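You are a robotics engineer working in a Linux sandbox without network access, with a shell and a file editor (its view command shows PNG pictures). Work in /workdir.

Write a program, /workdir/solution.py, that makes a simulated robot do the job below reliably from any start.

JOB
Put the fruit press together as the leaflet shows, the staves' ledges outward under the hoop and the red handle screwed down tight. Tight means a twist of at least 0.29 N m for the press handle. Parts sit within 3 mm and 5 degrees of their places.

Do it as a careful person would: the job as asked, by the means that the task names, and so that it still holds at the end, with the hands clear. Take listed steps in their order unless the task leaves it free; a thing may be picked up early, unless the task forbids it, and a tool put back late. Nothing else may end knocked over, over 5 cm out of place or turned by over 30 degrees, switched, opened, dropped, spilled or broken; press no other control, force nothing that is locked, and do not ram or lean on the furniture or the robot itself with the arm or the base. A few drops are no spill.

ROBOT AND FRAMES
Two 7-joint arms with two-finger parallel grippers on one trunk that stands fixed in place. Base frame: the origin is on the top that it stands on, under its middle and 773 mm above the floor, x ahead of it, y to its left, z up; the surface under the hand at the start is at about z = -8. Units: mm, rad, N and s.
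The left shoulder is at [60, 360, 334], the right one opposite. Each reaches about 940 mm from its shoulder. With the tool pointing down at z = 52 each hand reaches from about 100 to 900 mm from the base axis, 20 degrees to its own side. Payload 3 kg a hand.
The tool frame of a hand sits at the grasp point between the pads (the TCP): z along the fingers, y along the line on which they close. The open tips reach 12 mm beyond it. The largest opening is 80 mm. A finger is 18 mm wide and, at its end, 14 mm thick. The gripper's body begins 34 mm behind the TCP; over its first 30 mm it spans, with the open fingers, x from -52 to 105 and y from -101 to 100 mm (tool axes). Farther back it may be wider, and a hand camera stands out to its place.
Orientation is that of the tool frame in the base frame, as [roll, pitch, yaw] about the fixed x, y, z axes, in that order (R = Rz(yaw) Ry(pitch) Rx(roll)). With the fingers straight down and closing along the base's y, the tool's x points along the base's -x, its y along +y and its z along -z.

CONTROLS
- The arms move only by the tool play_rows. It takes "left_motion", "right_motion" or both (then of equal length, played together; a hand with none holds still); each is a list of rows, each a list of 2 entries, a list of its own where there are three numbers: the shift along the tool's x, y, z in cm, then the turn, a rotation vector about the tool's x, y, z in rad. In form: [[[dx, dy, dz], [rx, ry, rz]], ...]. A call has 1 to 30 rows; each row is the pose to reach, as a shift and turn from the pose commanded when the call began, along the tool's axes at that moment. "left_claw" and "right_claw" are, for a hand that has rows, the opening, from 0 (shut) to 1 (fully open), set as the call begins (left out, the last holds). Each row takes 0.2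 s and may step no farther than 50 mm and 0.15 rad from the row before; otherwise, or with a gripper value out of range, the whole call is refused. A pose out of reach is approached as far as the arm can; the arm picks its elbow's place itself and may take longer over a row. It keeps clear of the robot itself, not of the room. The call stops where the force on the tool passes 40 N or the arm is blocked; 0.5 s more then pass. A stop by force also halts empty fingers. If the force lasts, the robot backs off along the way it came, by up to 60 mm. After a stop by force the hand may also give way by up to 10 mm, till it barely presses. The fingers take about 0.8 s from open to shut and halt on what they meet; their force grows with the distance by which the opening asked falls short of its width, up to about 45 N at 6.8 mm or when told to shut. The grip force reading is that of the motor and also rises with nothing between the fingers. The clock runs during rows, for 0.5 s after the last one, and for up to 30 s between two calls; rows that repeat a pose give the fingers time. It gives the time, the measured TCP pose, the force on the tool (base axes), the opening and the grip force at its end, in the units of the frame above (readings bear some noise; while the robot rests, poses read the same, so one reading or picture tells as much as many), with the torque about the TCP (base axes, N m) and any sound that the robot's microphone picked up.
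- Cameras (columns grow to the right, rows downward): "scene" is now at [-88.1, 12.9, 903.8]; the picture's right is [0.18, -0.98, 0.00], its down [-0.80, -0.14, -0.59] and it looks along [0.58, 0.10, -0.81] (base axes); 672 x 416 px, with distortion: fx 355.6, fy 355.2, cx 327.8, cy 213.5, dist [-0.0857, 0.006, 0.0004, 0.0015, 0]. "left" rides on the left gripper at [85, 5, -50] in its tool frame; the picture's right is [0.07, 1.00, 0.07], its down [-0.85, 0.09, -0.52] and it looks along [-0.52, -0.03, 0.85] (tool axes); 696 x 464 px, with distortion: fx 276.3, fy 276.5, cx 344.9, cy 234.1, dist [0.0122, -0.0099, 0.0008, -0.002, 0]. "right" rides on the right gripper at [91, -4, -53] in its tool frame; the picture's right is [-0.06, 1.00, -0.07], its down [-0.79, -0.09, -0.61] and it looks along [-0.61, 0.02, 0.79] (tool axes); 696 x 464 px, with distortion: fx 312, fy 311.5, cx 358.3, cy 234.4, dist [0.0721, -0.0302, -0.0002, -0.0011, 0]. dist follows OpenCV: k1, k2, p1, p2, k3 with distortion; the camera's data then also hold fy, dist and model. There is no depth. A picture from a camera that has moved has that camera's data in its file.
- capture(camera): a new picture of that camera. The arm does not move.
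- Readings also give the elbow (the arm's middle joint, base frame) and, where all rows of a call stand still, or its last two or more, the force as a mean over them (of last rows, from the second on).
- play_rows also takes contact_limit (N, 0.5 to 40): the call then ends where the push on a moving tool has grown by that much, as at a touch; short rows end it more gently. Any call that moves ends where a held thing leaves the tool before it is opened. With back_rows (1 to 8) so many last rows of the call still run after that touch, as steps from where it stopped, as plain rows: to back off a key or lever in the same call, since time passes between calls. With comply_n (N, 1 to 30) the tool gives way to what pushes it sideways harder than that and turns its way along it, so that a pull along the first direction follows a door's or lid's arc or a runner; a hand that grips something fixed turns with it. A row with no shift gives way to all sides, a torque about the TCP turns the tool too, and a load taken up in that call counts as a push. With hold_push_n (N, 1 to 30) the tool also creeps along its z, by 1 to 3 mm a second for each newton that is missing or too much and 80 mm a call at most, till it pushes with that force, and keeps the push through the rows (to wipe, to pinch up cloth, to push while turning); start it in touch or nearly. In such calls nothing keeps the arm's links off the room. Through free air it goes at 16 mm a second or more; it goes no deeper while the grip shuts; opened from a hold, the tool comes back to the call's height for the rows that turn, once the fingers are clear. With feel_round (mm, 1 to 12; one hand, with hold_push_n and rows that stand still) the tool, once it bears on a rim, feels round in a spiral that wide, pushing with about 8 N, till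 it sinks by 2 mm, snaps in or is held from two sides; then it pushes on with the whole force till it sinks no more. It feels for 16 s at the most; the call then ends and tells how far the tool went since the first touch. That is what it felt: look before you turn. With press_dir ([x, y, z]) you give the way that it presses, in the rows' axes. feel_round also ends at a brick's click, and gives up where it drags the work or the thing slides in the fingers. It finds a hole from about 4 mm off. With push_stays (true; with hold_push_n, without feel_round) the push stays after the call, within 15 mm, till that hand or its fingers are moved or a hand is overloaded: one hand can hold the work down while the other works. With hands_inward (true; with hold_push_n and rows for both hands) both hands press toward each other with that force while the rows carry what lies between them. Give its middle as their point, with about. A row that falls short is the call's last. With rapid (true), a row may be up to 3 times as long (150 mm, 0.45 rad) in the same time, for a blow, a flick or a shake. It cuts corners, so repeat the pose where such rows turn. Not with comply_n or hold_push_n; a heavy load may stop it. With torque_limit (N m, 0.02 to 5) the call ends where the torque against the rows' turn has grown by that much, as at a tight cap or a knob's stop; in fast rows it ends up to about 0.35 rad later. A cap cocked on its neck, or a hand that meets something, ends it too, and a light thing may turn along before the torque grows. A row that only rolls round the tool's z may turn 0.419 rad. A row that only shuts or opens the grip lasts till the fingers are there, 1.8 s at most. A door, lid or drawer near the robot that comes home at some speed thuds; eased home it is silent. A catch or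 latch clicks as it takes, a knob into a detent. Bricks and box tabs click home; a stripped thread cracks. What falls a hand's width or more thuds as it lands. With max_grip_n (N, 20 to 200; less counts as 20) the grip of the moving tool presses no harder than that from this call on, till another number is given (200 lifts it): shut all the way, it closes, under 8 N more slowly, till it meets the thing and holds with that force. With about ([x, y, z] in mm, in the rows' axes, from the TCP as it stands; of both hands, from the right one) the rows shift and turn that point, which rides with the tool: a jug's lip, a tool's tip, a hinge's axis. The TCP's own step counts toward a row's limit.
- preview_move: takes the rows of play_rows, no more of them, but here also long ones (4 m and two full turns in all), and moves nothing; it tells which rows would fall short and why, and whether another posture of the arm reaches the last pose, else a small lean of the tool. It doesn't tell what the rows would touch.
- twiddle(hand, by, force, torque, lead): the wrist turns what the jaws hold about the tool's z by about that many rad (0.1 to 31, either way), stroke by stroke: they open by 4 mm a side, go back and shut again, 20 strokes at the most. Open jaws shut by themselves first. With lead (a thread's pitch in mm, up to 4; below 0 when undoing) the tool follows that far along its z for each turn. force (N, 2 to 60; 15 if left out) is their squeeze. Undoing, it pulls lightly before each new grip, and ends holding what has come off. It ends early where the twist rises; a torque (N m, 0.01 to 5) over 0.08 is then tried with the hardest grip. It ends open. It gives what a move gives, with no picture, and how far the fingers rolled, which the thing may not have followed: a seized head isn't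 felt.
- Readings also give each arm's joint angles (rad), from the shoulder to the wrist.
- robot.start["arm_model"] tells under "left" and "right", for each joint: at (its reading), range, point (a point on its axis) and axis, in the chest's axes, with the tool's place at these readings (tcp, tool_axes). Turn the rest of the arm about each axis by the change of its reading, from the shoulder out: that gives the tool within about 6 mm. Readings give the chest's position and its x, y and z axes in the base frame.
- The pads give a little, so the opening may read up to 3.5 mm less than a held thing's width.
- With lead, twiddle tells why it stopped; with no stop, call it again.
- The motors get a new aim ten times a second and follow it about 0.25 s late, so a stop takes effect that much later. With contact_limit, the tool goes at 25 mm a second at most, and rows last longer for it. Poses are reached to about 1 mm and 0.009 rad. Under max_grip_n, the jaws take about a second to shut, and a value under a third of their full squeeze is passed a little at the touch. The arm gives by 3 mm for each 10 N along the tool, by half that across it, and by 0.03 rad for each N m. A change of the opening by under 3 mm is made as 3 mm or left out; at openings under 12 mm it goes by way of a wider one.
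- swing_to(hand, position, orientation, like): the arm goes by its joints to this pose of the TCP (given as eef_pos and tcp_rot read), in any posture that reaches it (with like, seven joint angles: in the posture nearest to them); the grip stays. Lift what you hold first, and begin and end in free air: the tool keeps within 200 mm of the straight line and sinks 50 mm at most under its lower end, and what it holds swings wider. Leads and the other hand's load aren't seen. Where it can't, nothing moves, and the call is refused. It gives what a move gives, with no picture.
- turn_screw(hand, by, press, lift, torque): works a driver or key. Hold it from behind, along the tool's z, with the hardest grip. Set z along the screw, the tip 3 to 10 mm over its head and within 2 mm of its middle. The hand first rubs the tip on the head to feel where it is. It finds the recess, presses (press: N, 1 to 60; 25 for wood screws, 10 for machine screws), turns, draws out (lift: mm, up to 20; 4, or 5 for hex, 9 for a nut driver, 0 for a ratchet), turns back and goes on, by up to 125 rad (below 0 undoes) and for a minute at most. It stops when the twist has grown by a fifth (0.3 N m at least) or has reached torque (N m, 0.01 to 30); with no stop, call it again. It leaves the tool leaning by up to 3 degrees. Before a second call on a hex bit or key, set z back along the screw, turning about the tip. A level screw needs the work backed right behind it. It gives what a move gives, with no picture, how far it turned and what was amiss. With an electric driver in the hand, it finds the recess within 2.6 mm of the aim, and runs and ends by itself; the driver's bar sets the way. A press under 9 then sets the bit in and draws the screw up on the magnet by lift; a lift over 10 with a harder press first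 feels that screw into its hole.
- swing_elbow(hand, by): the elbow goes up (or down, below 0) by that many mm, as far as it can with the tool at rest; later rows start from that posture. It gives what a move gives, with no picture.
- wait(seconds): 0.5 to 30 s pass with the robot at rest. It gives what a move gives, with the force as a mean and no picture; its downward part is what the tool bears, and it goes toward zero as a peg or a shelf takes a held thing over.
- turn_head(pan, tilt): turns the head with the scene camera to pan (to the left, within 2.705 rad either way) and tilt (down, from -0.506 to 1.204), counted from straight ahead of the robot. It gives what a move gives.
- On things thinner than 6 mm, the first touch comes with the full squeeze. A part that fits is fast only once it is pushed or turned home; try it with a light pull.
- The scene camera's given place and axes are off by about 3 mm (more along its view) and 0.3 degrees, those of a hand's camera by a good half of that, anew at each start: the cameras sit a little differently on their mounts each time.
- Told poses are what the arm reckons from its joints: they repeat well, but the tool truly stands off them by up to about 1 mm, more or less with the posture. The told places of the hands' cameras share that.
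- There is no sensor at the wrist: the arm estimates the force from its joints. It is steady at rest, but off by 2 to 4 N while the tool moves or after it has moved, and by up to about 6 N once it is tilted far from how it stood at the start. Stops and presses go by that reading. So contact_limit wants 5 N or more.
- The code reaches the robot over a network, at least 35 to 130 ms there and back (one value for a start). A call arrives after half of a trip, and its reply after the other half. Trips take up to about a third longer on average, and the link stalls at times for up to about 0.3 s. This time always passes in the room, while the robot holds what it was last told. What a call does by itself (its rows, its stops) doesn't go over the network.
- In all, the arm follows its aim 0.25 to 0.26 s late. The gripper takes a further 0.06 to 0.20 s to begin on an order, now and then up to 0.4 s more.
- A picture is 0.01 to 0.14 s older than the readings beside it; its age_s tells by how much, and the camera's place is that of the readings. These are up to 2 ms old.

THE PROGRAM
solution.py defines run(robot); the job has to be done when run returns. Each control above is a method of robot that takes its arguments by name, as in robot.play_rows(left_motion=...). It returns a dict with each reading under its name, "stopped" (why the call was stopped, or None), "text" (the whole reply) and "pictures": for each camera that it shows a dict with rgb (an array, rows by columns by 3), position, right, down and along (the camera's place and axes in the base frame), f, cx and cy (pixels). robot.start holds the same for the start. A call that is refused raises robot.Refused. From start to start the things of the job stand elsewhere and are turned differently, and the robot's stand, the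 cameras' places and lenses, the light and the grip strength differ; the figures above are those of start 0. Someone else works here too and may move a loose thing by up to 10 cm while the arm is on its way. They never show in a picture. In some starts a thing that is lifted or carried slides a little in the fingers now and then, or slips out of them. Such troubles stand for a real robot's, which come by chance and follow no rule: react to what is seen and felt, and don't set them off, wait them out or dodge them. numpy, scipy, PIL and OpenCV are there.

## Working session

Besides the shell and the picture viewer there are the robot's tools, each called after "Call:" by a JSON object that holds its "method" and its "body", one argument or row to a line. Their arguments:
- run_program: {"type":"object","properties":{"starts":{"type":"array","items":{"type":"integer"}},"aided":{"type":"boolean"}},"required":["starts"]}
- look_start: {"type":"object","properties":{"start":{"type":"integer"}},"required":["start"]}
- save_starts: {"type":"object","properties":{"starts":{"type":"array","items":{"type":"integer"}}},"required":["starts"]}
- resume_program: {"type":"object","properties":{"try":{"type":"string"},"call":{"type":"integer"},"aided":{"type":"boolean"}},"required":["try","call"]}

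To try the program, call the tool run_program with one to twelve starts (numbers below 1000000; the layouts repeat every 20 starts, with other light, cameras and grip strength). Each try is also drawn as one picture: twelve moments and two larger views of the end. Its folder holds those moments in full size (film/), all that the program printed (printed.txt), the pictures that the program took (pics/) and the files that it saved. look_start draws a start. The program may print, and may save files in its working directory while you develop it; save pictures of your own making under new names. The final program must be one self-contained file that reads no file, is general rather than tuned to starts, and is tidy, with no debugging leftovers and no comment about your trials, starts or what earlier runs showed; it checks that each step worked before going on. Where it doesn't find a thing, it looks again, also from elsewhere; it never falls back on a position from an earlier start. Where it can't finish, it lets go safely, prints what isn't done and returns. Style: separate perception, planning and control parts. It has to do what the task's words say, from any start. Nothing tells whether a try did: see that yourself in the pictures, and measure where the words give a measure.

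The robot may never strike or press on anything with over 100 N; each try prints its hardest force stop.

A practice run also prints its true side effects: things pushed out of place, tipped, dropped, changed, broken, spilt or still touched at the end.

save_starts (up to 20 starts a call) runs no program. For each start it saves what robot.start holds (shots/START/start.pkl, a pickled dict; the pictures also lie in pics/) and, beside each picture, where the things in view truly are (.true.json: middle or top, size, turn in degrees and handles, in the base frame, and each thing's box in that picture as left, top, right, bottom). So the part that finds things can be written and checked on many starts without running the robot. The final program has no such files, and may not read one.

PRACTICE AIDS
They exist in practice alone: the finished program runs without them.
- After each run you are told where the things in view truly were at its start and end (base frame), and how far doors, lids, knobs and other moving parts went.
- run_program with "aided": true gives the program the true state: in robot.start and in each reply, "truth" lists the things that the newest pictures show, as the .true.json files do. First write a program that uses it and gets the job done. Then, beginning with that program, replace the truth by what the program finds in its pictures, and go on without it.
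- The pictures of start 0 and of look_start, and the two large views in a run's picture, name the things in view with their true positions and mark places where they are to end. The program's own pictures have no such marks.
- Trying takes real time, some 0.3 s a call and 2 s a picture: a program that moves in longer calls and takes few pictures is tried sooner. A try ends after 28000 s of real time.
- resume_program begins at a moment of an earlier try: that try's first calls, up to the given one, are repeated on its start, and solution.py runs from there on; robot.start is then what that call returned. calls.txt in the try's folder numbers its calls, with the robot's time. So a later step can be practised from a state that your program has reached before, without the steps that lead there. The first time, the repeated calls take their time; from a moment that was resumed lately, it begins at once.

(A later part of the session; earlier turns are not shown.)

```bash
cd /workdir; cat src/d_finding.py
```

```text
# ======================================================================================================
# Perception: finding the things of the job
# ======================================================================================================

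def best_first(things):
    return sorted(things, key=lambda thing: -thing.score)


def without_doubles(things, known=()):
    """The things, best first, but for those that fill much the same room as a better or a known one."""
    kept = []
    for thing in best_first(things):
        if all((other.distance(thing.cloud) < 2).mean() < 0.35 for other in [*known, *kept]):
            kept.append(thing)
    return kept


def find_leaflet(view):
    """The leaflet, which stands before the robot and faces away from it, or None."""
    ahead = Pose((330, 0, -5))
    leaflet = search(Thing(LEAFLET, ahead @ Pose(R=LEAFLET_LEAN)), [view], (170, 170, 0, 0, 0, 0.25), (), ahead, 30000)
    leaflet = fit(leaflet, [view], (10, 40, 8, 0, 0, 0.03), (), Pose(leaflet.pose.p), 3000)
    return leaflet if leaflet.score > 0.4 else None


def find_pan(view, centre, scales):
    """The pan's rough pose in one picture, to within a whole number of slots, or None."""
    guesses = [Thing(PAN, Pose(centre[2] * Z, turn(k * np.pi / 20 * Z)), s) for k in range(4) for s in scales]
    found = PlanView(view, centre, 300).scan(guesses, 1)
    return found[0] if found and found[0].score > 0.2 else None


def best_turn(thing, angles, views, blockers=(), riders=()):
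    """The turn about its own axis that shows a nearly round thing's spout, lugs or wings, and its riders
    (shapes with their seats on it)."""
    def score(turned):
        return sum(edge_score(part, views, blockers) for part in [turned, *(turned.rider(*r) for r in riders)])
    return max((thing.at(thing.pose @ Pose(R=turn(angle * Z))) for angle in angles), key=score)


def calibrate(pan, views, scale_doubt):
    """The pan's pose and scale, and how the camera truly sits on the hand, from views from several sides."""
    def mount_error(x):
        return Pose(x[7:10], turn(x[10:]))

    def arrange(x):
        moved = nudged(pan, x, pan.pose)
        moved.scale += x[6]
        return moved, [view.remounted(mount_error(x)) for view in views]

    prior = [20, 20, 20, 0, 0, 0.2, scale_doubt, 4, 4, 6, 0.008, 0.008, 0.008]
    solution = solve_edges(arrange, prior, (), (8, 6, 4, 3, 2, 1.5, 1.5))
    fitted, corrected = arrange(solution)
    fitted = best_turn(fitted, np.arange(SLOTS) * 2 * np.pi / SLOTS, corrected)
    fitted.score = min(edge_score(fitted, [view]) for view in corrected)
    return fitted, mount_error(solution)


def find_mat(views, pan, centre):
    """The mat near the centre, if there is one. Each of its sides is slid onto the two edges of the rim."""
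    guesses = [Thing(MAT, Pose(pan.pose.p[2] * Z, turn(angle * Z)), scale)
               for angle in np.arange(-0.42, 0.43, 0.035) for scale in np.arange(0.88, 1.06, 0.03)]
    shifts, (points, tangents, outward) = np.arange(-12, 12, 0.5), MAT.edges.transpose(1, 0, 2)
    for mat in PlanView(views[0], centre, 360, 3.0).scan(guesses, 1):
        mat = refine(mat, views, (5, 5, 0, 0, 0, 0.05), reaches=(5, 4, 3))
        support = np.mean([view.support(mat.world(points + (shifts[:, None, None] + rim) * outward),
                                        tangents @ mat.pose.R.T) for view in views for rim in (0, MAT_RIM)], 0)
        sides = support.reshape(len(shifts), 4, -1).mean(2)
        if sides.max(0).mean() > 0.35:
            return Thing(mat_shape(MAT_REACHES + shifts[sides.argmax(0)]), mat.pose, mat.scale)
    return None


def ledge_darkness(stave, views, blockers=()):
    """How much darker than the wood the ledge is, from 0 to 1, in each view that it is turned to."""
    ledge = stave.world([[7.2, -2.5, 56], [7.2, 2.5, 56]])
    wood = stave.world([[0, 0, z] for z in (30, 44, 72, 78, 84)])
    blockers = [Thing(SLAT, stave.pose, stave.scale), *blockers]
    return [1 - view.colours(ledge)[:, 0].max() / (np.median(view.colours(wood)[:, 0]) + 1)
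            for view in views if view.shows(ledge, blockers).all()]


def with_ledge_found(stave, views, blockers=(), trust=0.0):
    """The stave turned the way round that puts its ledge on the dark spot; the given way starts with that
    trust. A ledge that cannot be seen lies underneath and props up its end."""
    def evidence(way):
        darkness = np.clip(ledge_darkness(way, views, blockers) or [0.15], 0, 0.55)
        return darkness.mean() + 0.05 * way.pose.z[2] + trust * (way is stave)
    flipped = [stave.at(stave.pose.turned(turn(np.pi * axis), stave.middle)) for axis in stave.pose.R.T]
    return max([stave, *flipped], key=evidence)


def find_standing_staves(views, pan, centre, blockers):
    """Upright staves on the mat whose ledges face the cameras: each dark spot is tried as a ledge."""
    foot = pan.pose.p[2] + MAT.height * pan.scale
    tried, found = [], []
    for view in views:
        plan = PlanView(view, centre, 290)
        red = plan.drawn(view.toned, foot + (LEDGE_TOP - 2) * pan.scale)[..., 0]
        disc = cv2.getStructuringElement(cv2.MORPH_ELLIPSE, (15, 15))
        dark = cv2.morphologyEx(cv2.GaussianBlur(red, (0, 0), 1.2), cv2.MORPH_BLACKHAT, disc) / 100
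        for cell in plan.peaks(cv2.GaussianBlur(dark, (0, 0), 2) * (cv2.erode(red, disc) > 0), 45, 8):
            spot = plan.grid[cell] + foot * Z
            if apart(spot, pan.pose.p) > 95 * pan.scale and all(apart(spot, other) > 3 for other in tried):
                tried.append(spot)
                guess = Thing(STAVE, Pose(spot - 7 * X), pan.scale)
                guess = search(guess, views, (5, 4, 2, 0, 0, 0.9), blockers, Pose(spot), 400)
                if guess.score > 0.25 and max(ledge_darkness(guess, views), default=0) > 0.45:
                    found.append(guess)
    staves = []
    for guess in best_first(found):
        if all(apart(guess.middle, stave.middle) > 12 for stave in staves):
            stave = refine(guess, views, (3, 3, 3, 0, 0, 0.2), [*blockers, *staves])
            if stave.score > 0.42:
                staves.append(stave)
    return staves


def straight_edges(views, centre, radius):
    """Straight edges in space, up to a stave's length, as frames with z along them and their lengths. The
    ends of each line in a picture are tried at all heights against the other pictures; best first."""
    heights = centre[2] + np.array(list(itertools.product(np.arange(0, 130, 2.5), repeat=2)))
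    found = []
    for view in views:
        for sight in view.lines():
            ends = view.pose.p + sight * ((heights - view.pose.p[2]) / sight[:, 2])[..., None]
            lengths = norm(ends[:, 1] - ends[:, 0])
            ends = ends[(lengths > 40) & (lengths < 95) & (apart(ends.mean(1), centre) < radius)]
            if len(ends) and sight[:, 2].max() < -0.3:
                spans = ends[:, 1:] - ends[:, :1]
                points = ends[:, :1] + spans * np.linspace(0.05, 0.95, 8)[:, None]
                scores = np.mean([other.support(points, unit(spans)).mean(1).clip(0) ** 2
                                  for other in views if other is not view], 0)
                best = np.argmax(scores)
                frame, length = Pose(ends[best].mean(0), swing(Z, spans[best, 0])), norm(spans[best, 0])
                beyond = frame(np.outer((-1, 1), 95 - length / 2 + np.arange(0, 24, 4))[..., None] * Z)
                runs_on = np.mean([other.support(beyond, frame.z).mean(1) for other in views], 0).max()
                if scores[best] > 0.15 and runs_on < 0.45:
                    found.append((scores[best] * length, frame, length))
    return [edge[1:] for edge in sorted(found, key=lambda edge: -edge[0])]


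def find_any_staves(views, pan, centre, radius, blockers, rims):
    """Staves however they lie: a slat is rolled round and slid along each straight edge but the mats' rims."""
    long_edge = Pose(pan.scale * np.array([4.4, 12.95, 45]))
    tried, found = [], []
    for frame, length in straight_edges(views, centre, radius):
        ends = frame(np.outer((-0.4, 0.4), length * Z))
        explained = any(thing.distance(ends).max() < 4 for thing in [*blockers, *found])
        repeated = any((np.abs(other.local(ends)) < (2, 2, 60)).all() for other in tried)
        on_rim = all(norm(rims - end).min(initial=np.inf) < 11 for end in ends)
        if explained or repeated or on_rim or len(tried) >= 70:
            continue
        tried.append(frame)
        spread = (0, 0, abs(STAVE.height * pan.scale - length) / 2 + 5, 0, 0, np.pi)
        poses = [frame @ Pose(R=turn(flip * X)) @ long_edge.inverse() for flip in (0, np.pi)]
        stave = best_first(search(Thing(STAVE, pose, pan.scale), views, spread, (), frame, 500) for pose in poses)[0]
        for _ in range(2):
            if stave.score > 0.28:
                stave = fit(stave, views, (3, 3, 10, 0.06, 0.06, 0.2), blockers, stave.centred, 500)
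        if stave.score > 0.5 and stave.lowest > centre[2] - 3 and has_own_colour(stave, views):
            found.append(stave)
    staves = []
    for stave in without_doubles(found, blockers):
        others = [*blockers, *staves]
        staves.append(refine(with_ledge_found(stave, views, others), views, (1, 1, 1, 0.03, 0.03, 0.1), others))
    return [stave for stave in staves if stave.score > 0.54]


def has_own_colour(thing, views):
    """Tells a stave from a stretch of a mat's rim, and the red handle from the yellow washer."""
    if thing.shape is STAVE:
        strips = [thing.world([[0, y, z] for z in (10, 25, 40, 70, 82)]) for y in (-9, 0, 9)]
        colours = np.array([np.median(view.colours(strip), 0) for view in views for strip in strips])
        return np.mean(colours[:, 0] > 1.1 * colours[:, 2]) > 0.7
    if thing.shape not in (HANDLE, WASHER):
        return True
    probes = thing.world(10 * level(np.arange(8) * np.pi / 4) + thing.shape.height * Z)
    colours = np.concatenate([view.colours(probes)[view.shows(probes)] for view in views])
    if not len(colours):
        return False
    red, green, blue = np.median(colours, 0)
    yellow = green - blue > 0.27 * (red - blue)
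    return min(green, blue) < 0.75 * red and yellow == (thing.shape is WASHER)


def other_way_up(handle, views, blockers=()):
    """The handle turned over, if the height of its wings on the hub speaks for that, or else None."""
    over = handle.at(handle.pose.turned(turn(np.pi * handle.pose.x), handle.middle))
    same, over = (fit(way, views, (3, 3, 3, 0.1, 0.1, 0.1), blockers, Pose(way.middle)) for way in (handle, over))
    return over if over.score > same.score + 0.02 else None


def fit_lying(thing, views, spread, blockers, floor=-np.inf):
    """Where a loose thing lies. A small one is taken as level unless the pictures speak clearly against it."""
    levelled = thing.at(thing.pose.turned(swing(thing.pose.z, Z if thing.tilt < 2.4 else -Z), thing.middle))
    flat = fit(levelled, views, np.multiply(spread, (1, 1, 1, 0, 0, 1)), blockers, Pose(thing.middle), 500)
    tilted = fit(thing, views, spread, blockers, Pose(thing.middle)) if any(spread[3:5]) else flat
    return tilted if tilted.score > flat.score + 0.05 * (thing.shape is not HOOP) and tilted.lowest > floor else flat


def find_parts(shape, plans, pan, blockers, heights=(6,), tilt=0.0):
    """The parts of this shape that lie at about these heights and this tilt, but not on the spindle."""
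    views, table = [plan.view for plan in plans], pan.pose.p[2]
    turns = np.arange(24 if tilt else 12 if shape in (HOOP, HANDLE, HOLDER) else 1) * np.pi / 12
    count, wobble = (14, 0.0) if shape is HOLDER else (5 + len(heights), 0.3)
    lying = Thing(shape, Pose(R=turn(tilt * X)), pan.scale)
    guesses = [lying.at(Pose((table + z - lying.lowest) * Z, turn(a * Z)) @ lying.pose) for a in turns for z in heights]
    tried, found = [], []
    for spot in best_first(spot for plan in plans for spot in plan.scan(guesses, count)):
        free = apart(spot.pose.p, pan.pose.p) > (12 if spot.lowest > table + 10 else 90)
        if free and len(tried) < count and all(norm(spot.pose.p - other) > 10 for other in tried):
            tried.append(spot.pose.p)
            part = fit_lying(spot, views, (8, 8, 9, wobble, wobble, 0.2 * (len(turns) > 1)), blockers, table - 6)
            if part.score > 0.3 and shape in (HOOP, HANDLE):
                part = best_turn(part, np.arange(48) * np.pi / 48, views, blockers)
                part = refine(part, views, (2, 2, 2, 0, 0, 0.1), blockers)
            in_sight = max(view.shows(part.cloud, blockers).mean() for view in views) > 0.4
            if part.score > 0.42 and in_sight and part.lowest > table - 6 and has_own_colour(part, views):
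                found.append(part)
    return without_doubles(found)


def fit_held(thing, views, tool, blockers=()):
    """Where a held thing is. It can slide along the pads and swivel between them."""
    held = fit(thing, views, (2, 1.5, 2, 0.03, 0.06, 0.06), blockers, tool, 400)
    slid = fit(thing, views, (8, 2, 10, 0.05, 0.35, 0.1), blockers, tool, 2500)
    return slid if slid.score > held.score + 0.04 else held


def fit_offered(stave, views, giver):
    """Where a stave is that the giver's fingers took as it lay; it may have rolled or swung down between them."""
    rolled = fit(stave, views, (4, 4, 8, 0.15, 0.15, 0.6), [giver], stave.centred, 4000)
    swung = fit(stave, views, (12, 1, 12, 0.03, 1.7, 0.03), [giver], giver.pose @ Pose(6 * Z), 12000)
    stave = swung if swung.score > rolled.score + 0.1 else rolled
    return fit_held(with_ledge_found(stave, views, [giver], 0.2), views, giver.pose, [giver])


def fit_seated(goal, views, blockers):
    """Where a part is that was put on the press. It may have caught on its way down."""
    tilt = 0.14 if goal.shape in (HOOP, PLATE) else 0.06
    turning = 1.6 if goal.shape is HANDLE else 0.15 * (goal.shape in (STAVE, HOOP))
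    home = fit(goal, views, (1, 1, 2, 0.03, 0.03, turning), blockers, tries=500)
    high = fit(goal.at(goal.pose.shifted(7 * Z)), views, (1.5, 1.5, 7, tilt, tilt, turning), blockers, tries=1500)
    return high if high.score > home.score + 0.03 else home
```

```bash
cd /workdir; cat src/a_geometry.py src/b_shapes.py
```

```text
"""Puts the fruit press together: drain plate, staves, hoop, pressing plate, blocks, washer and handle.

The file has five parts: geometry (frames and the parts' shapes), perception (finding shapes in the
hand cameras' pictures), planning (grasps and free places), control (moving one arm) and the job.
Lengths are in mm, angles in rad, all in the base frame unless a name says otherwise.
"""
import contextlib
import copy
import functools
import itertools

import cv2
import numpy as np
from scipy.spatial.transform import Rotation

# ======================================================================================================
# Geometry
# ======================================================================================================

X, Y, Z = np.eye(3)


def turn(vector):
    """The rotation matrix (or matrices) of a rotation vector."""
    return Rotation.from_rotvec(vector).as_matrix()


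def rotvec(matrix):
    return Rotation.from_matrix(matrix).as_rotvec()


def norm(vector):
    return np.linalg.norm(vector, axis=-1)


def unit(vector):
    return vector / (norm(vector)[..., None] + 1e-9)


def apart(a, b):
    """The distance of two places as seen from above."""
    return norm((a - b)[..., :2])


def heading(vector):
    return np.arctan2(vector[1], vector[0])


def level(angle):
    """The horizontal unit vector (or vectors) with this heading."""
    return np.stack([np.cos(angle), np.sin(angle), 0 * np.cos(angle)], -1)


def wrap(angle):
    return (angle + np.pi) % (2 * np.pi) - np.pi


def angle_between(a, b):
    return np.arctan2(norm(np.cross(a, b)), a @ b)


def swing(a, b):
    """The smallest rotation that takes direction a to direction b."""
    return turn(unit(np.cross(a, b)) * angle_between(a, b))


class Pose:
    """A rigid placement: origin p and axes R (as columns)."""

    def __init__(self, p=(0, 0, 0), R=None):
        self.p = np.array(p, float)
        self.R = np.eye(3) if R is None else np.array(R, float)
        self.x, self.y, self.z = self.R.T

    def __call__(self, points):
        return np.asarray(points, float) @ self.R.T + self.p

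    def __matmul__(self, other):
        return Pose(self(other.p), self.R @ other.R)

    def local(self, points):
        return (points - self.p) @ self.R

    def inverse(self):
        return Pose(-self.p @ self.R, self.R.T)

    def shifted(self, shift):
        return Pose(self.p + shift, self.R)

    def turned(self, rotation, about):
        return Pose(about + rotation @ (self.p - about), rotation @ self.R)


class Shape:
    """The edges by which a thing is seen and the solids (boxes, tubes round z) that it fills."""

    def __init__(self, name, height=0.0, radius=0.0):
        self.name, self.height, self.radius = name, height, radius
        self.edges = np.zeros((0, 3, 3))  # point, tangent, direction of the lighter side (0 if unknown)
        self.boxes, self.tubes, self.barrels, self.balls = [], [], [], []

    def _add(self, points, tangents, light):
        self.edges = np.concatenate([self.edges, np.stack(np.broadcast_arrays(points, tangents, light), 1)])

    def line(self, a, b, count, light=(0, 0, 0)):
        a, b = np.array(a, float), np.array(b, float)
        self._add(a + (b - a) * np.linspace(0, 1, count + 2)[1:-1, None], unit(b - a), np.array(light, float))

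    def circle(self, radius, z, count, light=0, centre=(0, 0, 0)):
        """A level circle; light is +1 where it is lighter outside and -1 where it is lighter inside."""
        out = level((np.arange(count) + 0.5) * 2 * np.pi / count)
        self._add(out * radius + z * Z + centre, np.cross(Z, out), out * light)

    def box(self, low, high, spacing=None):
        """A solid box, with edge points about that far apart."""
        low, high = np.minimum(low, high).astype(float), np.maximum(low, high).astype(float)
        self.boxes.append((low, high))
        corners = [np.array(c) for c in itertools.product(*zip(low, high))]
        for a, b in itertools.combinations(corners, 2):
            if spacing and np.count_nonzero(a - b) == 1:
                self.line(a, b, max(1, int(norm(b - a) / spacing)))

    def tube(self, inner, outer, bottom, top, count=0):
        """A solid tube, with so many edge points on each outer rim."""
        self.tubes.append((inner, outer, bottom, top))
        if count:
            self.circle(outer, top, count)
        if count and top - bottom > 5:
            self.circle(outer, bottom, count)
            self.barrels.append((outer, bottom, top))

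    def ball(self, centre, radius):
        self.balls.append((centre, radius))
        self.box(centre - 0.6 * radius, centre + 0.6 * radius)

    def edges_from(self, eye):
        """The fixed edges, and the outlines of balls and barrels as this eye has them."""
        edges = [self.edges]
        for centre, radius in self.balls:
            sight = unit(eye - centre)
            out = level(np.arange(16) * np.pi / 8) @ swing(Z, sight).T
            edges.append(np.stack([centre + radius * out, np.cross(sight, out), 0 * out], 1))
        for radius, bottom, top in self.barrels:
            if norm(eye[:2]) > 1.3 * radius:
                heights = np.linspace(bottom, top, int((top - bottom) / 4.3) + 2)[1:-1, None] * Z
                for side in (-1, 1):
                    out = level(heading(eye) + side * np.arccos(radius / norm(eye[:2])))
                    edges.append(np.stack(np.broadcast_arrays(out * radius + heights, Z, 0 * Z), 1))
        return np.concatenate(edges)

    def edges_seen(self, eye):
        edges = self.edges_from(eye)
        return edges[~self.hides(edges[:, 0], eye, -0.1)]

    def hides(self, points, eye, margin):
        """Which of the points the solids, grown by the margin, hide from the eye."""
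        ray = eye - points
        ray[np.abs(ray) < 1e-9] = 1e-9
        hidden = np.zeros(len(points), bool)
        for low, high in self.boxes:
            a, b = (low - margin - points) / ray, (high + margin - points) / ray
            hidden |= np.maximum(np.minimum(a, b).max(1), 0) < np.minimum(np.maximum(a, b).min(1), 1)
        nearest = -(points * ray)[:, :2].sum(1) / (ray * ray)[:, :2].sum(1)
        for inner, outer, bottom, top in self.tubes:
            ends = (np.array([[bottom - margin], [top + margin]]) - points[:, 2]) / ray[:, 2]
            a, b = np.clip(np.sort(ends, 0), 0, 1)
            at_a, at_b, least = (norm((points + t[:, None] * ray)[:, :2]) for t in (a, b, np.clip(nearest, a, b)))
            hidden |= (a < b) & (least < outer + margin) & (np.maximum(at_a, at_b) > inner - margin)
        return hidden

    def cloud(self):
        """Points a few mm apart all over the solids."""
        def ticks(a, b):
            return np.linspace(a, b, int((b - a) / 7) + 2)
        points = [list(itertools.product(*map(ticks, low, high))) for low, high in self.boxes]
        for inner, outer, bottom, top in self.tubes:
            points += [r * level(ticks(0, 2 * np.pi * r) / r) + z * Z
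                       for r in ticks(max(inner, 1), outer) for z in ticks(bottom, top)]
        return np.concatenate(points)

    def distance(self, points):
        """How far each point is from the solids; below 0 inside them."""
        gaps = [np.maximum(low - points, points - high) for low, high in self.boxes]
        polar = np.c_[norm(points[:, :2]), points[:, 2]]
        gaps += [np.maximum((inner, bottom) - polar, polar - (outer, top)) for inner, outer, bottom, top in self.tubes]
        return np.min([norm(np.maximum(gap, 0)) + np.minimum(gap.max(1), 0) for gap in gaps], 0)


class Thing:
    """A shape at a pose and a scale. Its score tells how well the pictures bore it out, from 0 to 1."""

    def __init__(self, shape, pose, scale=1.0, score=0.0):
        self.shape, self.pose, self.scale, self.score = shape, pose, scale, score

    def at(self, pose):
        return Thing(self.shape, pose, self.scale, self.score)

    def world(self, points):
        return self.pose(np.asarray(points, float) * self.scale)

    def local(self, points):
        return self.pose.local(points) / self.scale

    def distance(self, points):
        return self.shape.distance(self.local(points)) * self.scale

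    def rider(self, shape, seat):
        """A thing of that shape at a seat that is given in this thing's frame."""
        return Thing(shape, Pose(self.world(seat.p), self.pose.R @ seat.R), self.scale)

    @property
    def middle(self):
        return self.world(self.shape.height / 2 * Z)

    @property
    def centred(self):
        return Pose(self.middle, self.pose.R)

    @property
    def top(self):
        return self.world(self.shape.height * Z)

    @property
    def tilt(self):
        return angle_between(self.pose.z, Z)

    @property
    def cloud(self):
        return self.world(self.shape.cloud)

    @property
    def lowest(self):
        return self.cloud[:, 2].min()


# The parts at scale 1, each with z up from its underside. The pan's x points to the spout, a stave's x
# to its ledge, the hoop's x to a lug and the handle's x along a wing.
FLOOR, RING_TOP, SPINDLE_TOP = 13.0, 30.0, 161.0
SLOTS, SLOT_RADIUS = 10, 52.0
LEDGE_TOP = 60.0
MAT_REACHES, MAT_RIM = np.array([162, 132, 162, 132]), 7.3
THREAD_PITCH = 1.5
LEAFLET_LEAN = turn(-np.pi / 6 * Y)


def slot_frame(index):
    """Where a stave stands in the pan, counted to the left from the spout."""
    axes = turn((index + 0.5) * 2 * np.pi / SLOTS * Z)
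    return Pose(SLOT_RADIUS * axes[:, 0] + FLOOR * Z, axes)


def pan_shape():
    pan = Shape("pan", SPINDLE_TOP, 100.0)
    for index, side in itertools.product(range(SLOTS), (-1, 1)):
        slot, z = slot_frame(index), RING_TOP - FLOOR
        pan.line(slot([4.82 * side, -13.3, z]), slot([4.82 * side, 13.3, z]), 5, side * slot.x)
        pan.line(slot([-4.82, 13.3 * side, z]), slot([4.82, 13.3 * side, z]), 2, side * slot.y)
    pan.circle(41.9, RING_TOP, 40, 1)
    pan.circle(64.0, RING_TOP, 70, -1)
    pan.circle(83.8, 28, 70, 1)
    pan.circle(87.9, 28, 70)
    for y in (-14.6, -11.3, 11.3, 14.6):
        pan.line((88, y, 23.3), (100, y, 23.3), 4)
        pan.line((100, y, 10.4), (100, y, 23.3), 2)
    pan.line((100, -14, 10.4), (100, 14, 10.4), 6)
    for tube in ((0, 87.9, 0, FLOOR), (41.9, 64, 0, RING_TOP), (83.8, 87.9, 0, 28), (0, 5, 0, SPINDLE_TOP)):
        pan.tube(*tube)
    return pan


def slat_shape(name):
    """A stave without its ledge."""
    slat = Shape(name, 90.0, 15.0)
    slat.box((-4.4, -12.95, 0), (4.4, 12.95, 85))
    slat.box((-4.4, -11.1, 0), (4.4, 11.1, 90))
    for side in (-1, 1):
        for z in (0, 90):
            slat.line((4.4 * side, -11.1, z), (4.4 * side, 11.1, z), 10)
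        for x in (-4.4, 4.4):
            slat.line((x, 12.95 * side, 1), (x, 12.95 * side, 86), 22)
        slat.line((-4.4, 11.1 * side, 90), (4.4, 11.1 * side, 90), 2)
    return slat


def stave_shape():
    stave = slat_shape("stave")
    root, tip, bottom, top = 4.4, 9.6, 52.6, 59.5
    stave.box((0, -7, bottom), (tip, 7, top))
    for side in (-1, 1):
        for x in (root, tip):
            stave.line((x, 7 * side, bottom), (x, 7 * side, top), 1, side * Y)
        for z in (bottom, top):
            stave.line((root, 7 * side, z), (tip, 7 * side, z), 1, side * Y)
    for x in (root, tip):
        stave.line((x, -7, bottom), (x, 7, bottom), 4, -Z)
    stave.line((root, -7, top), (root, 7, top), 4, Z)
    return stave


def round_shape(name, hole, *steps):
    """A part that goes on the spindle: its hole's radius, then radius, bottom and top of each step."""
    part = Shape(name, steps[-1][2], steps[0][0])
    for radius, bottom, top in steps:
        part.tube(hole, radius, bottom, top, int(16 + radius))
    part.circle(hole, steps[0][1], 16)
    part.circle(hole, part.height, 16)
    return part


def handle_shape():
    handle = round_shape("handle", 5.25, (13.65, 0, 18))
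    handle.radius = 32.6
    for side in (-1, 1):
        handle.ball(np.array([24.9 * side, 0, 10.7]), 7.7)
    handle.box((-24.9, -5, 5.7), (24.9, 5, 15.7))
    handle.box((-32.4, -1.5, 9.2), (32.4, 1.5, 12.2))
    return handle


def hoop_shape():
    hoop = Shape("hoop", 14.0, 83.8)
    hoop.tube(59.7, 62.4, 0, 14, 70)
    for z in (0, 14):
        hoop.circle(59.7, z, 70)
    for side in (-1, 1):
        hoop.box((61.4 * side, -5.9, 0.6), (83.8 * side, 5.9, 13), 3)
    return hoop


def holder_shape():
    """One of the low frames on the staves' mat."""
    holder = Shape("holder", 12.0, 19.0)
    for side in (-1, 1):
        holder.box((5 * side, -19, 0), (10.1 * side, 19, 12))
        holder.box((-10.1, 13.8 * side, 0), (10.1, 19 * side, 12))
        for x, y, light in ((5, 13.8, side), (10.1, 19, 0)):
            holder.line((x * side, -y, 12), (x * side, y, 12), 9, light * X)
            holder.line((-x, y * side, 12), (x, y * side, 12), 4, light * Y)
    return holder


def mat_shape(reaches):
    """One of the two boards that the parts are laid out on. It reaches so far along x, y, -x and -y."""
    mat = Shape("mat", 8.0)
    mat.box((*-reaches[2:], 0), (*reaches[:2], mat.height))
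    inner = (reaches - MAT_RIM)[:, None] * level(np.arange(4) * np.pi / 2) + mat.height / 2 * Z
    for side in range(4):
        mat.line(inner[side] + inner[side - 1], inner[side] + inner[side - 3], 28, level(side * np.pi / 2))
    return mat


def leaflet_shape():
    """The leaflet, with x out of its face and z up along it, and the plate on which it leans back."""
    leaflet, half, back = Shape("leaflet", 301.0), 212 * Y, -192 * LEAFLET_LEAN[0]
    leaflet.box(-half - 25 * X, half + 293 * Z)
    for start, end in ((0 * Z, leaflet.height * Z), (0.4 * back, back)):
        leaflet.line(end - half, end + half, 30)
        for side in (-half, half):
            leaflet.line(start + side, end + side, 15)
    return leaflet


def finger_shape(opening):
    """The two fingers and the palm in the tool frame."""
    fingers = Shape("fingers")
    fingers.box((-24, -101, -100), (24, 101, -34))
    for side in (-1, 1):
        inner = side * opening / 2
        for half_width, thickness, back, front in ((9, 14, -6, 12), (10, 21, -20, -6), (11, 27, -36, -20)):
            fingers.box((-half_width, inner, back), (half_width, inner + side * thickness, front))
    return fingers


def hand_shape(opening):
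    """Fingers, palm, connector, camera and wrist in the tool frame."""
    hand = finger_shape(opening)
    hand.box((-52, -18, -100), (0, 18, -42))
    hand.box((0, -30, -100), (108, 30, -42))
    hand.tube(0, 55, -260, -100)
    return hand


PAN, STAVE, SLAT, LEAFLET = pan_shape(), stave_shape(), slat_shape("slat"), leaflet_shape()
HOOP, HANDLE, HOLDER, MAT = hoop_shape(), handle_shape(), holder_shape(), mat_shape(MAT_REACHES)
DRAIN = round_shape("drain plate", 5.65, (40, 0, 4), (10.75, 4, 62))
PLATE = round_shape("pressing plate", 5.6, (45, 2.8, 11.8), (17.8, 11.8, 30))
BLOCK = round_shape("block", 7.4, (24.55, 0, 14))
WASHER = round_shape("washer", 6.7, (14.5, 0, 8))
```

```bash
cd /workdir; cat src/c_vision.py src/z_dev.py
```

```text
# ======================================================================================================
# Perception: cameras and edge fitting
# ======================================================================================================

def sample(image, pixels, how=cv2.INTER_LINEAR, border=cv2.BORDER_CONSTANT):
    """The image at a two-dimensional array of pixel places."""
    return cv2.remap(image, np.ascontiguousarray(pixels, np.float32), None, how, borderMode=border)


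def edge_field(image, floor):
    """Per pixel, the edge normal as a doubled-angle vector, nearing length 1 well above the floor."""
    gx = cv2.Sobel(image, cv2.CV_32F, 1, 0, scale=1 / 8)
    gy = cv2.Sobel(image, cv2.CV_32F, 0, 1, scale=1 / 8)
    xx, yy, xy = (cv2.transform(product, np.ones((1, 3))) for product in (gx * gx, gy * gy, gx * gy))
    return np.dstack([xx - yy, 2 * xy]) / (xx + yy + np.float32(floor) ** 2)[..., None]


def doubled_normal(tangents):
    """What edge_field holds on a sharp edge that runs along these tangents."""
    u, v = tangents[..., 0], tangents[..., 1]
    return np.stack([v * v - u * u, -2 * u * v], -1) / (u * u + v * v + 1e-9)[..., None]


class View:
    """A picture, the camera that took it and the fingers that stand in its way."""

    def __init__(self, picture, fingers=None, mount_error=Pose()):
        axes = np.stack([picture["right"], picture["down"], picture["along"]], 1)
        self.told = Pose(picture["position"], turn(rotvec(axes)))
        self.pose = self.told @ mount_error
        self.focal = np.array([picture["f"], picture.get("fy", picture["f"])], float)
        self.centre = np.array([picture["cx"], picture["cy"]], float)
        self.dist = [float(k) for k in picture.get("dist", [0] * 5)]
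        self.fingers = fingers
        rgb = np.asarray(picture["rgb"], np.float32)
        self.image = cv2.GaussianBlur(rgb, (0, 0), 0.7)
        self.light = cv2.GaussianBlur((rgb / 255) ** 2.2, (0, 0), 0.7)  # blur does not shift edges in linear light
        self.size = np.array(self.image.shape[1::-1])
        self.toned = 100 * np.log(self.image + 40)
        self.field = edge_field(self.toned, 5.0)

    def remounted(self, mount_error):
        view = copy.copy(self)
        view.pose = self.told @ mount_error
        return view

    def project(self, points):
        local = self.pose.local(points)
        depth = np.maximum(local[..., 2], 1)
        x, y = local[..., 0] / depth, local[..., 1] / depth
        k1, k2, p1, p2, k3 = self.dist
        r = x * x + y * y
        near = r < 3
        gain = 1 + near * r * (k1 + r * (k2 + r * k3))
        u = x * gain + near * (2 * p1 * x * y + p2 * (r + 2 * x * x))
        v = y * gain + near * (2 * p2 * x * y + p1 * (r + 2 * y * y))
        return np.stack([u, v], -1) * self.focal + self.centre

    def shows(self, points, blockers=(), border=6):
        """Which points lie in the picture with neither a finger nor a blocker before them."""
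        pixels = self.project(points)
        shown = ((pixels > border) & (pixels < self.size - 1 - border)).all(1)
        for thing in [*blockers, *([self.fingers] if self.fingers else [])]:
            shown &= ~thing.shape.hides(thing.local(points), thing.local(self.pose.p), 0.8)
        return shown

    def colours(self, points):
        return sample(self.image, self.project(points)[None], border=cv2.BORDER_REPLICATE)[0]

    def support(self, points, tangents):
        """How well the picture shows edges at a two-dimensional array of points, from -1 to 1."""
        pixels = self.project(points)
        return (sample(self.field, pixels) * doubled_normal(self.project(points + 0.3 * tangents) - pixels)).sum(2)

    def lines(self):
        """The longer straight lines in brightness or hue, each as the two sight rays to its ends."""
        red, green, blue = cv2.split(self.toned)
        detector = cv2.createLineSegmentDetector(cv2.LSD_REFINE_NONE)
        for grey in (1.4 * (green - 385), 68 + 2 * (red - blue), 128 + 3 * (green - blue)):
            lines = detector.detect(grey.clip(0, 255).astype(np.uint8))[0]
            for ends in [] if lines is None else lines.reshape(-1, 2, 2):
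                if norm(ends[1] - ends[0]) > 28:
                    flat = cv2.undistortPoints((ends - self.centre) / self.focal, np.eye(3), np.array(self.dist))
                    yield np.c_[flat[:, 0], (1, 1)] @ self.pose.R.T

    def visible_edges(self, thing, blockers=()):
        edges = thing.shape.edges_seen(thing.local(self.pose.p))
        return edges[self.shows(thing.world(edges[:, 0]), blockers)]

    def measure(self, thing, edges, reach):
        """Looks across each edge, so many pixels to both sides: place, normal and strength of what it meets."""
        points = thing.world(edges[:, 0])
        at = self.project(points)
        along = unit(self.project(points + 0.2 * edges[:, 1] @ thing.pose.R.T) - at)
        normal = along[:, ::-1] * (1, -1)
        lighter = np.sign(((self.project(points + 0.2 * edges[:, 2] @ thing.pose.R.T) - at) * normal).sum(1))
        steps = np.arange(-reach - 1, reach + 1.01, 0.5)
        across = at[:, None] + normal[:, None] * steps[:, None]
        profile = sum(sample(self.light, across + k * along[:, None], cv2.INTER_CUBIC, cv2.BORDER_REPLICATE)
                      for k in (-1, 0, 1)) / 3
        change = profile[:, 2:] - profile[:, :-2]
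        slope = norm(change) * (change.sum(2) * lighter[:, None] >= 0)
        before, peak, after, steps = slope[:, :-2], slope[:, 1:-1], slope[:, 2:], steps[2:-2]
        contrast = peak / np.sqrt(norm(profile[:, 2:-2]) + 0.005)
        strength = contrast ** 2 / (contrast ** 2 + 0.045 ** 2) * ((peak >= before) & (peak >= after))
        best = np.argmax(strength * np.sqrt(contrast) * np.exp(-(steps / reach) ** 2), 1)
        before, peak, after, strength = (a[np.arange(len(at)), best] for a in (before, peak, after, strength))
        offset = steps[best] + 0.25 * np.clip((after - before) / (2 * peak - before - after + 1e-6), -1, 1)
        return at + normal * offset[:, None], normal, strength


def nudged(thing, step, frame):
    """The thing after a shift (step[:3]) and a turn (step[3:6]) in the given frame."""
    return thing.at(thing.pose.turned(turn(frame.R @ step[3:6]), frame.p).shifted(frame.R @ step[:3]))


def edge_score(thing, views, blockers=()):
    """The share of the thing's visible edges that the pictures show, from about 0 to 1."""
    return _step_scores(thing, views, blockers, np.zeros((1, 6)), thing.pose, 400)[0]


def _step_scores(thing, views, blockers, steps, frame, points, seen_as=None):
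    rotations = (frame.R @ turn(steps[:, 3:]) @ frame.R.T).transpose(0, 2, 1)
    origins = frame(steps[:, :3])[:, None]
    total, count = np.zeros(len(steps)), 0
    for view in views:
        edges = view.visible_edges(seen_as or thing, blockers)
        weight = len(edges)
        if weight:
            edges = edges[np.unique(np.linspace(0, weight - 1, points).astype(int))]
            places = (thing.world(edges[:, 0]) - frame.p) @ rotations + origins
            total += weight * view.support(places, edges[:, 1] @ thing.pose.R.T @ rotations).mean(1)
            count += weight
    return total / (count + 5)


def search(thing, views, spread, blockers=(), frame=None, tries=1000):
    """The best-scoring pose within the spread (three shifts, three turns) round the thing's own."""
    frame, spread = frame or thing.pose, np.array(spread, float)
    random = np.random.default_rng(0)
    steps = random.uniform(-1, 1, (tries, 6)) * spread
    steps[:tries // 3] *= np.linspace(0, 1, tries // 3)[:, None]
    best = thing
    for narrowing in (0.25, 0.14, 0.08, 0.04, 0.02, 0.0):
        scores = _step_scores(thing, views, blockers, steps, frame, 40 + 80 // len(views), best)
        kept = steps[np.argsort(-scores)[:25]]
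        best = nudged(thing, kept[0], frame)
        tried = np.repeat(kept, 12, 0) + random.normal(size=(300, 6)) * spread * narrowing
        steps = np.clip(np.concatenate([kept, tried]), -spread, spread)
    best.score = edge_score(best, views, blockers)
    return best


def solve_edges(arrange, prior, blockers, reaches):
    """Robust least squares of edge distances. arrange(x) gives the thing and the views for the unknowns
    x, which are expected within the prior of 0."""
    prior = np.array(prior, float)
    free = np.diag(prior)[prior > 0]
    x = np.zeros(len(free))
    for reach in reaches:
        thing, views = arrange(x @ free)
        edges = [view.visible_edges(thing, blockers) for view in views]
        found = [view.measure(thing, e, reach) for view, e in zip(views, edges) if len(e)]
        if not found:
            break
        place, normal, strength = (np.concatenate(a) for a in zip(*found))

        def misses(x):
            thing, views = arrange(x @ free)
            pixels = np.concatenate([view.project(thing.world(e[:, 0])) for view, e in zip(views, edges)])
            return ((pixels - place) * normal).sum(1)

        miss = misses(x)
        slopes = np.stack([(misses(x + 1e-3 * k) - miss) / 1e-3 for k in np.eye(len(x))], 1)
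        step = np.zeros(len(x))
        for _ in range(6):
            weighted = slopes.T * strength / (1 + ((miss + slopes @ step) / (0.25 * reach)) ** 2)
            step = -np.linalg.solve(weighted @ slopes + np.eye(len(x)), weighted @ miss + x)
        x = x + step
    return x @ free


def refine(thing, views, prior, blockers=(), frame=None, reaches=(3, 2, 2, 1.5)):
    """The nearby pose that lays the thing's edges on those of the pictures, to a part of a pixel."""
    frame = frame or thing.pose
    step = solve_edges(lambda x: (nudged(thing, x, frame), views), prior, blockers, reaches)
    fitted = nudged(thing, step, frame)
    fitted.score = edge_score(fitted, views, blockers)
    return fitted


def fit(thing, views, spread, blockers=(), frame=None, tries=1000):
    return refine(search(thing, views, spread, blockers, frame, tries), views, spread, blockers, frame)


class PlanView:
    """A view redrawn as a map of level planes, in which a shape's upward edges are looked for all over."""

    def __init__(self, view, centre, half_size, cell=1.25):
        self.view, self.cell, self.sight = view, cell, centre - view.pose.p
        ticks = np.arange(-half_size, half_size, cell)
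        self.grid = np.stack([*np.meshgrid(centre[0] + ticks, centre[1] + ticks), np.zeros((len(ticks),) * 2)], -1)
        self.fields = {}

    def drawn(self, image, z):
        return sample(image, self.view.project(self.grid + z * Z))

    def field(self, z):
        if z not in self.fields:
            self.fields[z] = edge_field(cv2.GaussianBlur(self.drawn(self.view.toned, z), (0, 0), 0.7), 4.0)
        return self.fields[z]

    def response(self, thing):
        """For each cell, the score of the thing's upward edges if its origin stood there."""
        edges = thing.shape.edges_seen(thing.local(thing.pose.p + 1e5 * Z))
        points, tangents = thing.world(edges[:, 0]), edges[:, 1] @ thing.pose.R.T
        upward = (np.abs(tangents[:, 2]) < 0.95) & (thing.distance(points + Z) > 0.3)
        points, tangents = points[upward], tangents[upward]
        normals = doubled_normal(tangents - tangents[:, 2:] * self.sight / self.sight[2])
        cells = np.round((points - thing.pose.p)[:, :2] / self.cell).astype(int)
        heights = 3 * np.round(points[:, 2] / 3)
        half, total = np.abs(cells).max(), 0
        for z in np.unique(heights):
            kernel = np.zeros((2 * half + 1, 2 * half + 1, 2), np.float32)
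            np.add.at(kernel, tuple((cells[heights == z, ::-1] + half).T), normals[heights == z])
            for k in (0, 1):
                total = total + cv2.filter2D(self.field(z)[..., k], -1, kernel[..., k], borderType=cv2.BORDER_CONSTANT)
        return total / len(points)

    def peaks(self, scores, count, spacing):
        """The cells of the highest local peaks of a map of scores."""
        size = 2 * int(spacing / self.cell) + 1
        rows, columns = np.nonzero((scores >= cv2.dilate(scores, np.ones((size, size)))) & (scores > 0.05))
        order = np.argsort(-scores[rows, columns])[:count]
        return list(zip(rows[order], columns[order]))

    def scan(self, things, count):
        """The likeliest places for any of these things, which differ in height or turn."""
        scores = np.stack([self.response(thing) for thing in things])
        found = []
        for cell in self.peaks(scores.max(0), count, 12):
            best = int(np.argmax(scores[(slice(None), *cell)]))
            pose = things[best].pose
            found.append(things[best].at(Pose(self.grid[cell] + pose.p[2] * Z, pose.R)))
            found[-1].score = scores[(best, *cell)]
        return found




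# ---------------------------------------------------------------- development wrapper
import pickle, sys, traceback, time as _time
np.set_printoptions(precision=2, suppress=True, linewidth=200)
_LOG = {'calls': [], 'fits': [], 'views': {}}
_TXT = []
def _say(*a):
    _TXT.append('[%d] ' % len(_LOG['calls']) + ' '.join(str(x) for x in a))
_print = print
def print(*a):
    _say('PRINT', *a); _print('[%d]' % len(_LOG['calls']), *a)
def _strip(o):
    o = dict(o); o['pictures'] = {k: {a: b for a, b in p.items() if a != 'rgb'} for k, p in o.get('pictures', {}).items()}; return o
class _Proxy:
    def __init__(s, r): s._r = r; s.start = r.start; s.Refused = r.Refused; _LOG['start'] = _strip(r.start)
    def __getattr__(s, name):
        def call(**kw):
            try: o = getattr(s._r, name)(**kw)
            except s.Refused as e:
                _LOG['calls'].append((name, kw, {'refused': str(e)})); _say('REFUSED', name, e); raise
            _LOG['calls'].append((name, kw, _strip(o)))
            if name == 'capture':
                cv2.imwrite('c%04d.png' % len(_LOG['calls']), o['pictures'][kw['camera']]['rgb'][:, :, ::-1]); _say('capture', kw['camera'])
            else:
                h = kw.get('hand') or ('left' if 'left_motion' in kw else 'right')
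                _say('  ', name[:5], h[0], len(kw.get(h + '_motion', [])), {k[-9:]: round(v, 2) for k, v in kw.items() if isinstance(v, (int, float))}, 't=%.0f' % o['clock'], o[h + '_eef_pos'], o[h + '_tcp_rot'], 'F', o[h + '_contact_force'], 'Tz', o[h + '_torque'][2], 'w', o[h + '_width'], o[h + '_finger_force'], 'q', np.round(o[h + '_joint angles'], 1).tolist(), (o['stopped'] or '')[:110])
            return o
        return call
_look = Arm.look
def _look2(s):
    v = _look(s); v.n = len(_LOG['calls']); _LOG['views'][v.n] = (s.name, s.pose.p, s.pose.R, s.width, s.mount_error.p, s.mount_error.R); return v
Arm.look = _look2
def _t(t): return (t.shape.name, t.pose.p, t.pose.R, t.scale, float(t.score))
_refine = refine
def refine(thing, views, prior, blockers=(), *a, **k):
    r = _refine(thing, views, prior, blockers, *a, **k); f = sys._getframe(1)
    if f.f_code.co_name == 'fit': f = f.f_back
    _LOG['fits'].append((len(_LOG['calls']), f.f_code.co_name, [getattr(v, 'n', 0) for v in views], _t(thing), _t(r), [_t(b) for b in blockers]))
    if not f.f_code.co_name.startswith(('find', 'fit_ly')) or r.score > .42:
        _say('fit', f.f_code.co_name, r.shape.name, '%.2f' % r.score, r.pose.p, 'moved', r.pose.p - thing.pose.p, 'tilt %.1f yaw %.1f' % (np.degrees(r.tilt), np.degrees(heading(r.pose.x))))
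    return r
_calibrate = calibrate
def calibrate(*a):
    p, m = _calibrate(*a); _say('CAL', p.pose.p, '%.4f %.2f %.1f' % (p.scale, p.score, np.degrees(heading(p.pose.x))), m.p, rotvec(m.R) * 1000); return p, m
_step = Job.step
def _step2(s, shape, seat):
    if len(s.done) >= _INJ['steps'] and not _LOG['start']['clock']: raise DeadEnd('dev end')
    _say('STEP', len(s.done), shape.name); _LOG['job'] = len(s.done); return _step(s, shape, seat)
Job.step = _step2
_stroke = Job.stroke
def _stroke2(s, idle):
    n = len(_LOG['calls']); r = _stroke(s, idle)
    if r:
        C = _LOG['calls']; _print('twist', [round(C[k-1][2]['left_torque'][2] - C[k][2]['left_torque'][2], 2) for k in range(n, len(C)) if C[k][1].get('left_claw') == 1])
    return r
Job.stroke = _stroke2
_grip = Arm.grip
def _grip2(s, thing, g):
    _say('GRIP', s.name, thing.shape.name, 'purpose', g.purpose, 'cost %.1f w %.1f open %.1f depth %.1f' % (g.cost, g.width, g.opening, g.depth), 'at', thing.local(g.pose.p), 'lean %.2f' % lean_of(g.pose.R)); return _grip(s, thing, g)
Arm.grip = _grip2
_INJ = {'p': {'stave':.04,'drain plate':.3,'hoop':.3,'pressing plate':.3,'block':.2,'washer':.3,'handle':.3}, 'due': None, 'n': 0, 'max': 3, 'steps': 99}
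_play = Arm._play
def _play2(s, poses, opening=None, **o):
    if not s.load: _INJ['due'] = None
    elif _INJ['due'] is None:
        R = _INJ['rng']; _INJ['due'] = int(R.integers(2, 20)) if R.random() < _INJ['p'].get(s.load.shape.name, 0) and _INJ['n'] < _INJ['max'] and s.held.lowest < 50 else 10 ** 6
    if s.load and not o and _INJ['due'] <= len(poses):
        k = max(1, _INJ['due']); _INJ['n'] += 1; load = s.load; _play(s, poses[:k], opening); s.load = None
        _say('INJECT', load.shape.name, s.pose.p); _play(s, poses[k - 1:k], s.width + 5); s.load = load
        return _play(s, poses[k - 1:k], 0)
    if s.load: _INJ['due'] -= len(poses) if not o else -10 ** 6
    return _play(s, poses, opening, **o)
Arm._play = _play2
_build = Job.build
def _build2(s):
    try: _build(s)
    except (DeadEnd, Trouble): raise
    except Exception: _print(traceback.format_exc()[-700:]); raise
Job.build = _build2
_run = run
def run(robot):
    t0 = _time.time(); _INJ['rng'] = np.random.default_rng(int(robot.start['pictures'].get('left', {'f': 1})['f'] * 1000))
    try: _run(_Proxy(robot))
    except Exception: _say(traceback.format_exc()); _print(traceback.format_exc()[-600:])
    finally:
        pickle.dump(_LOG, open('log.pkl', 'wb')); open('log.txt', 'w').write('\n'.join(_TXT) + '\n')
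        _print('last step', _LOG.get('job'), 'calls', len(_LOG['calls']), 'real %.0f' % (_time.time() - t0))
```

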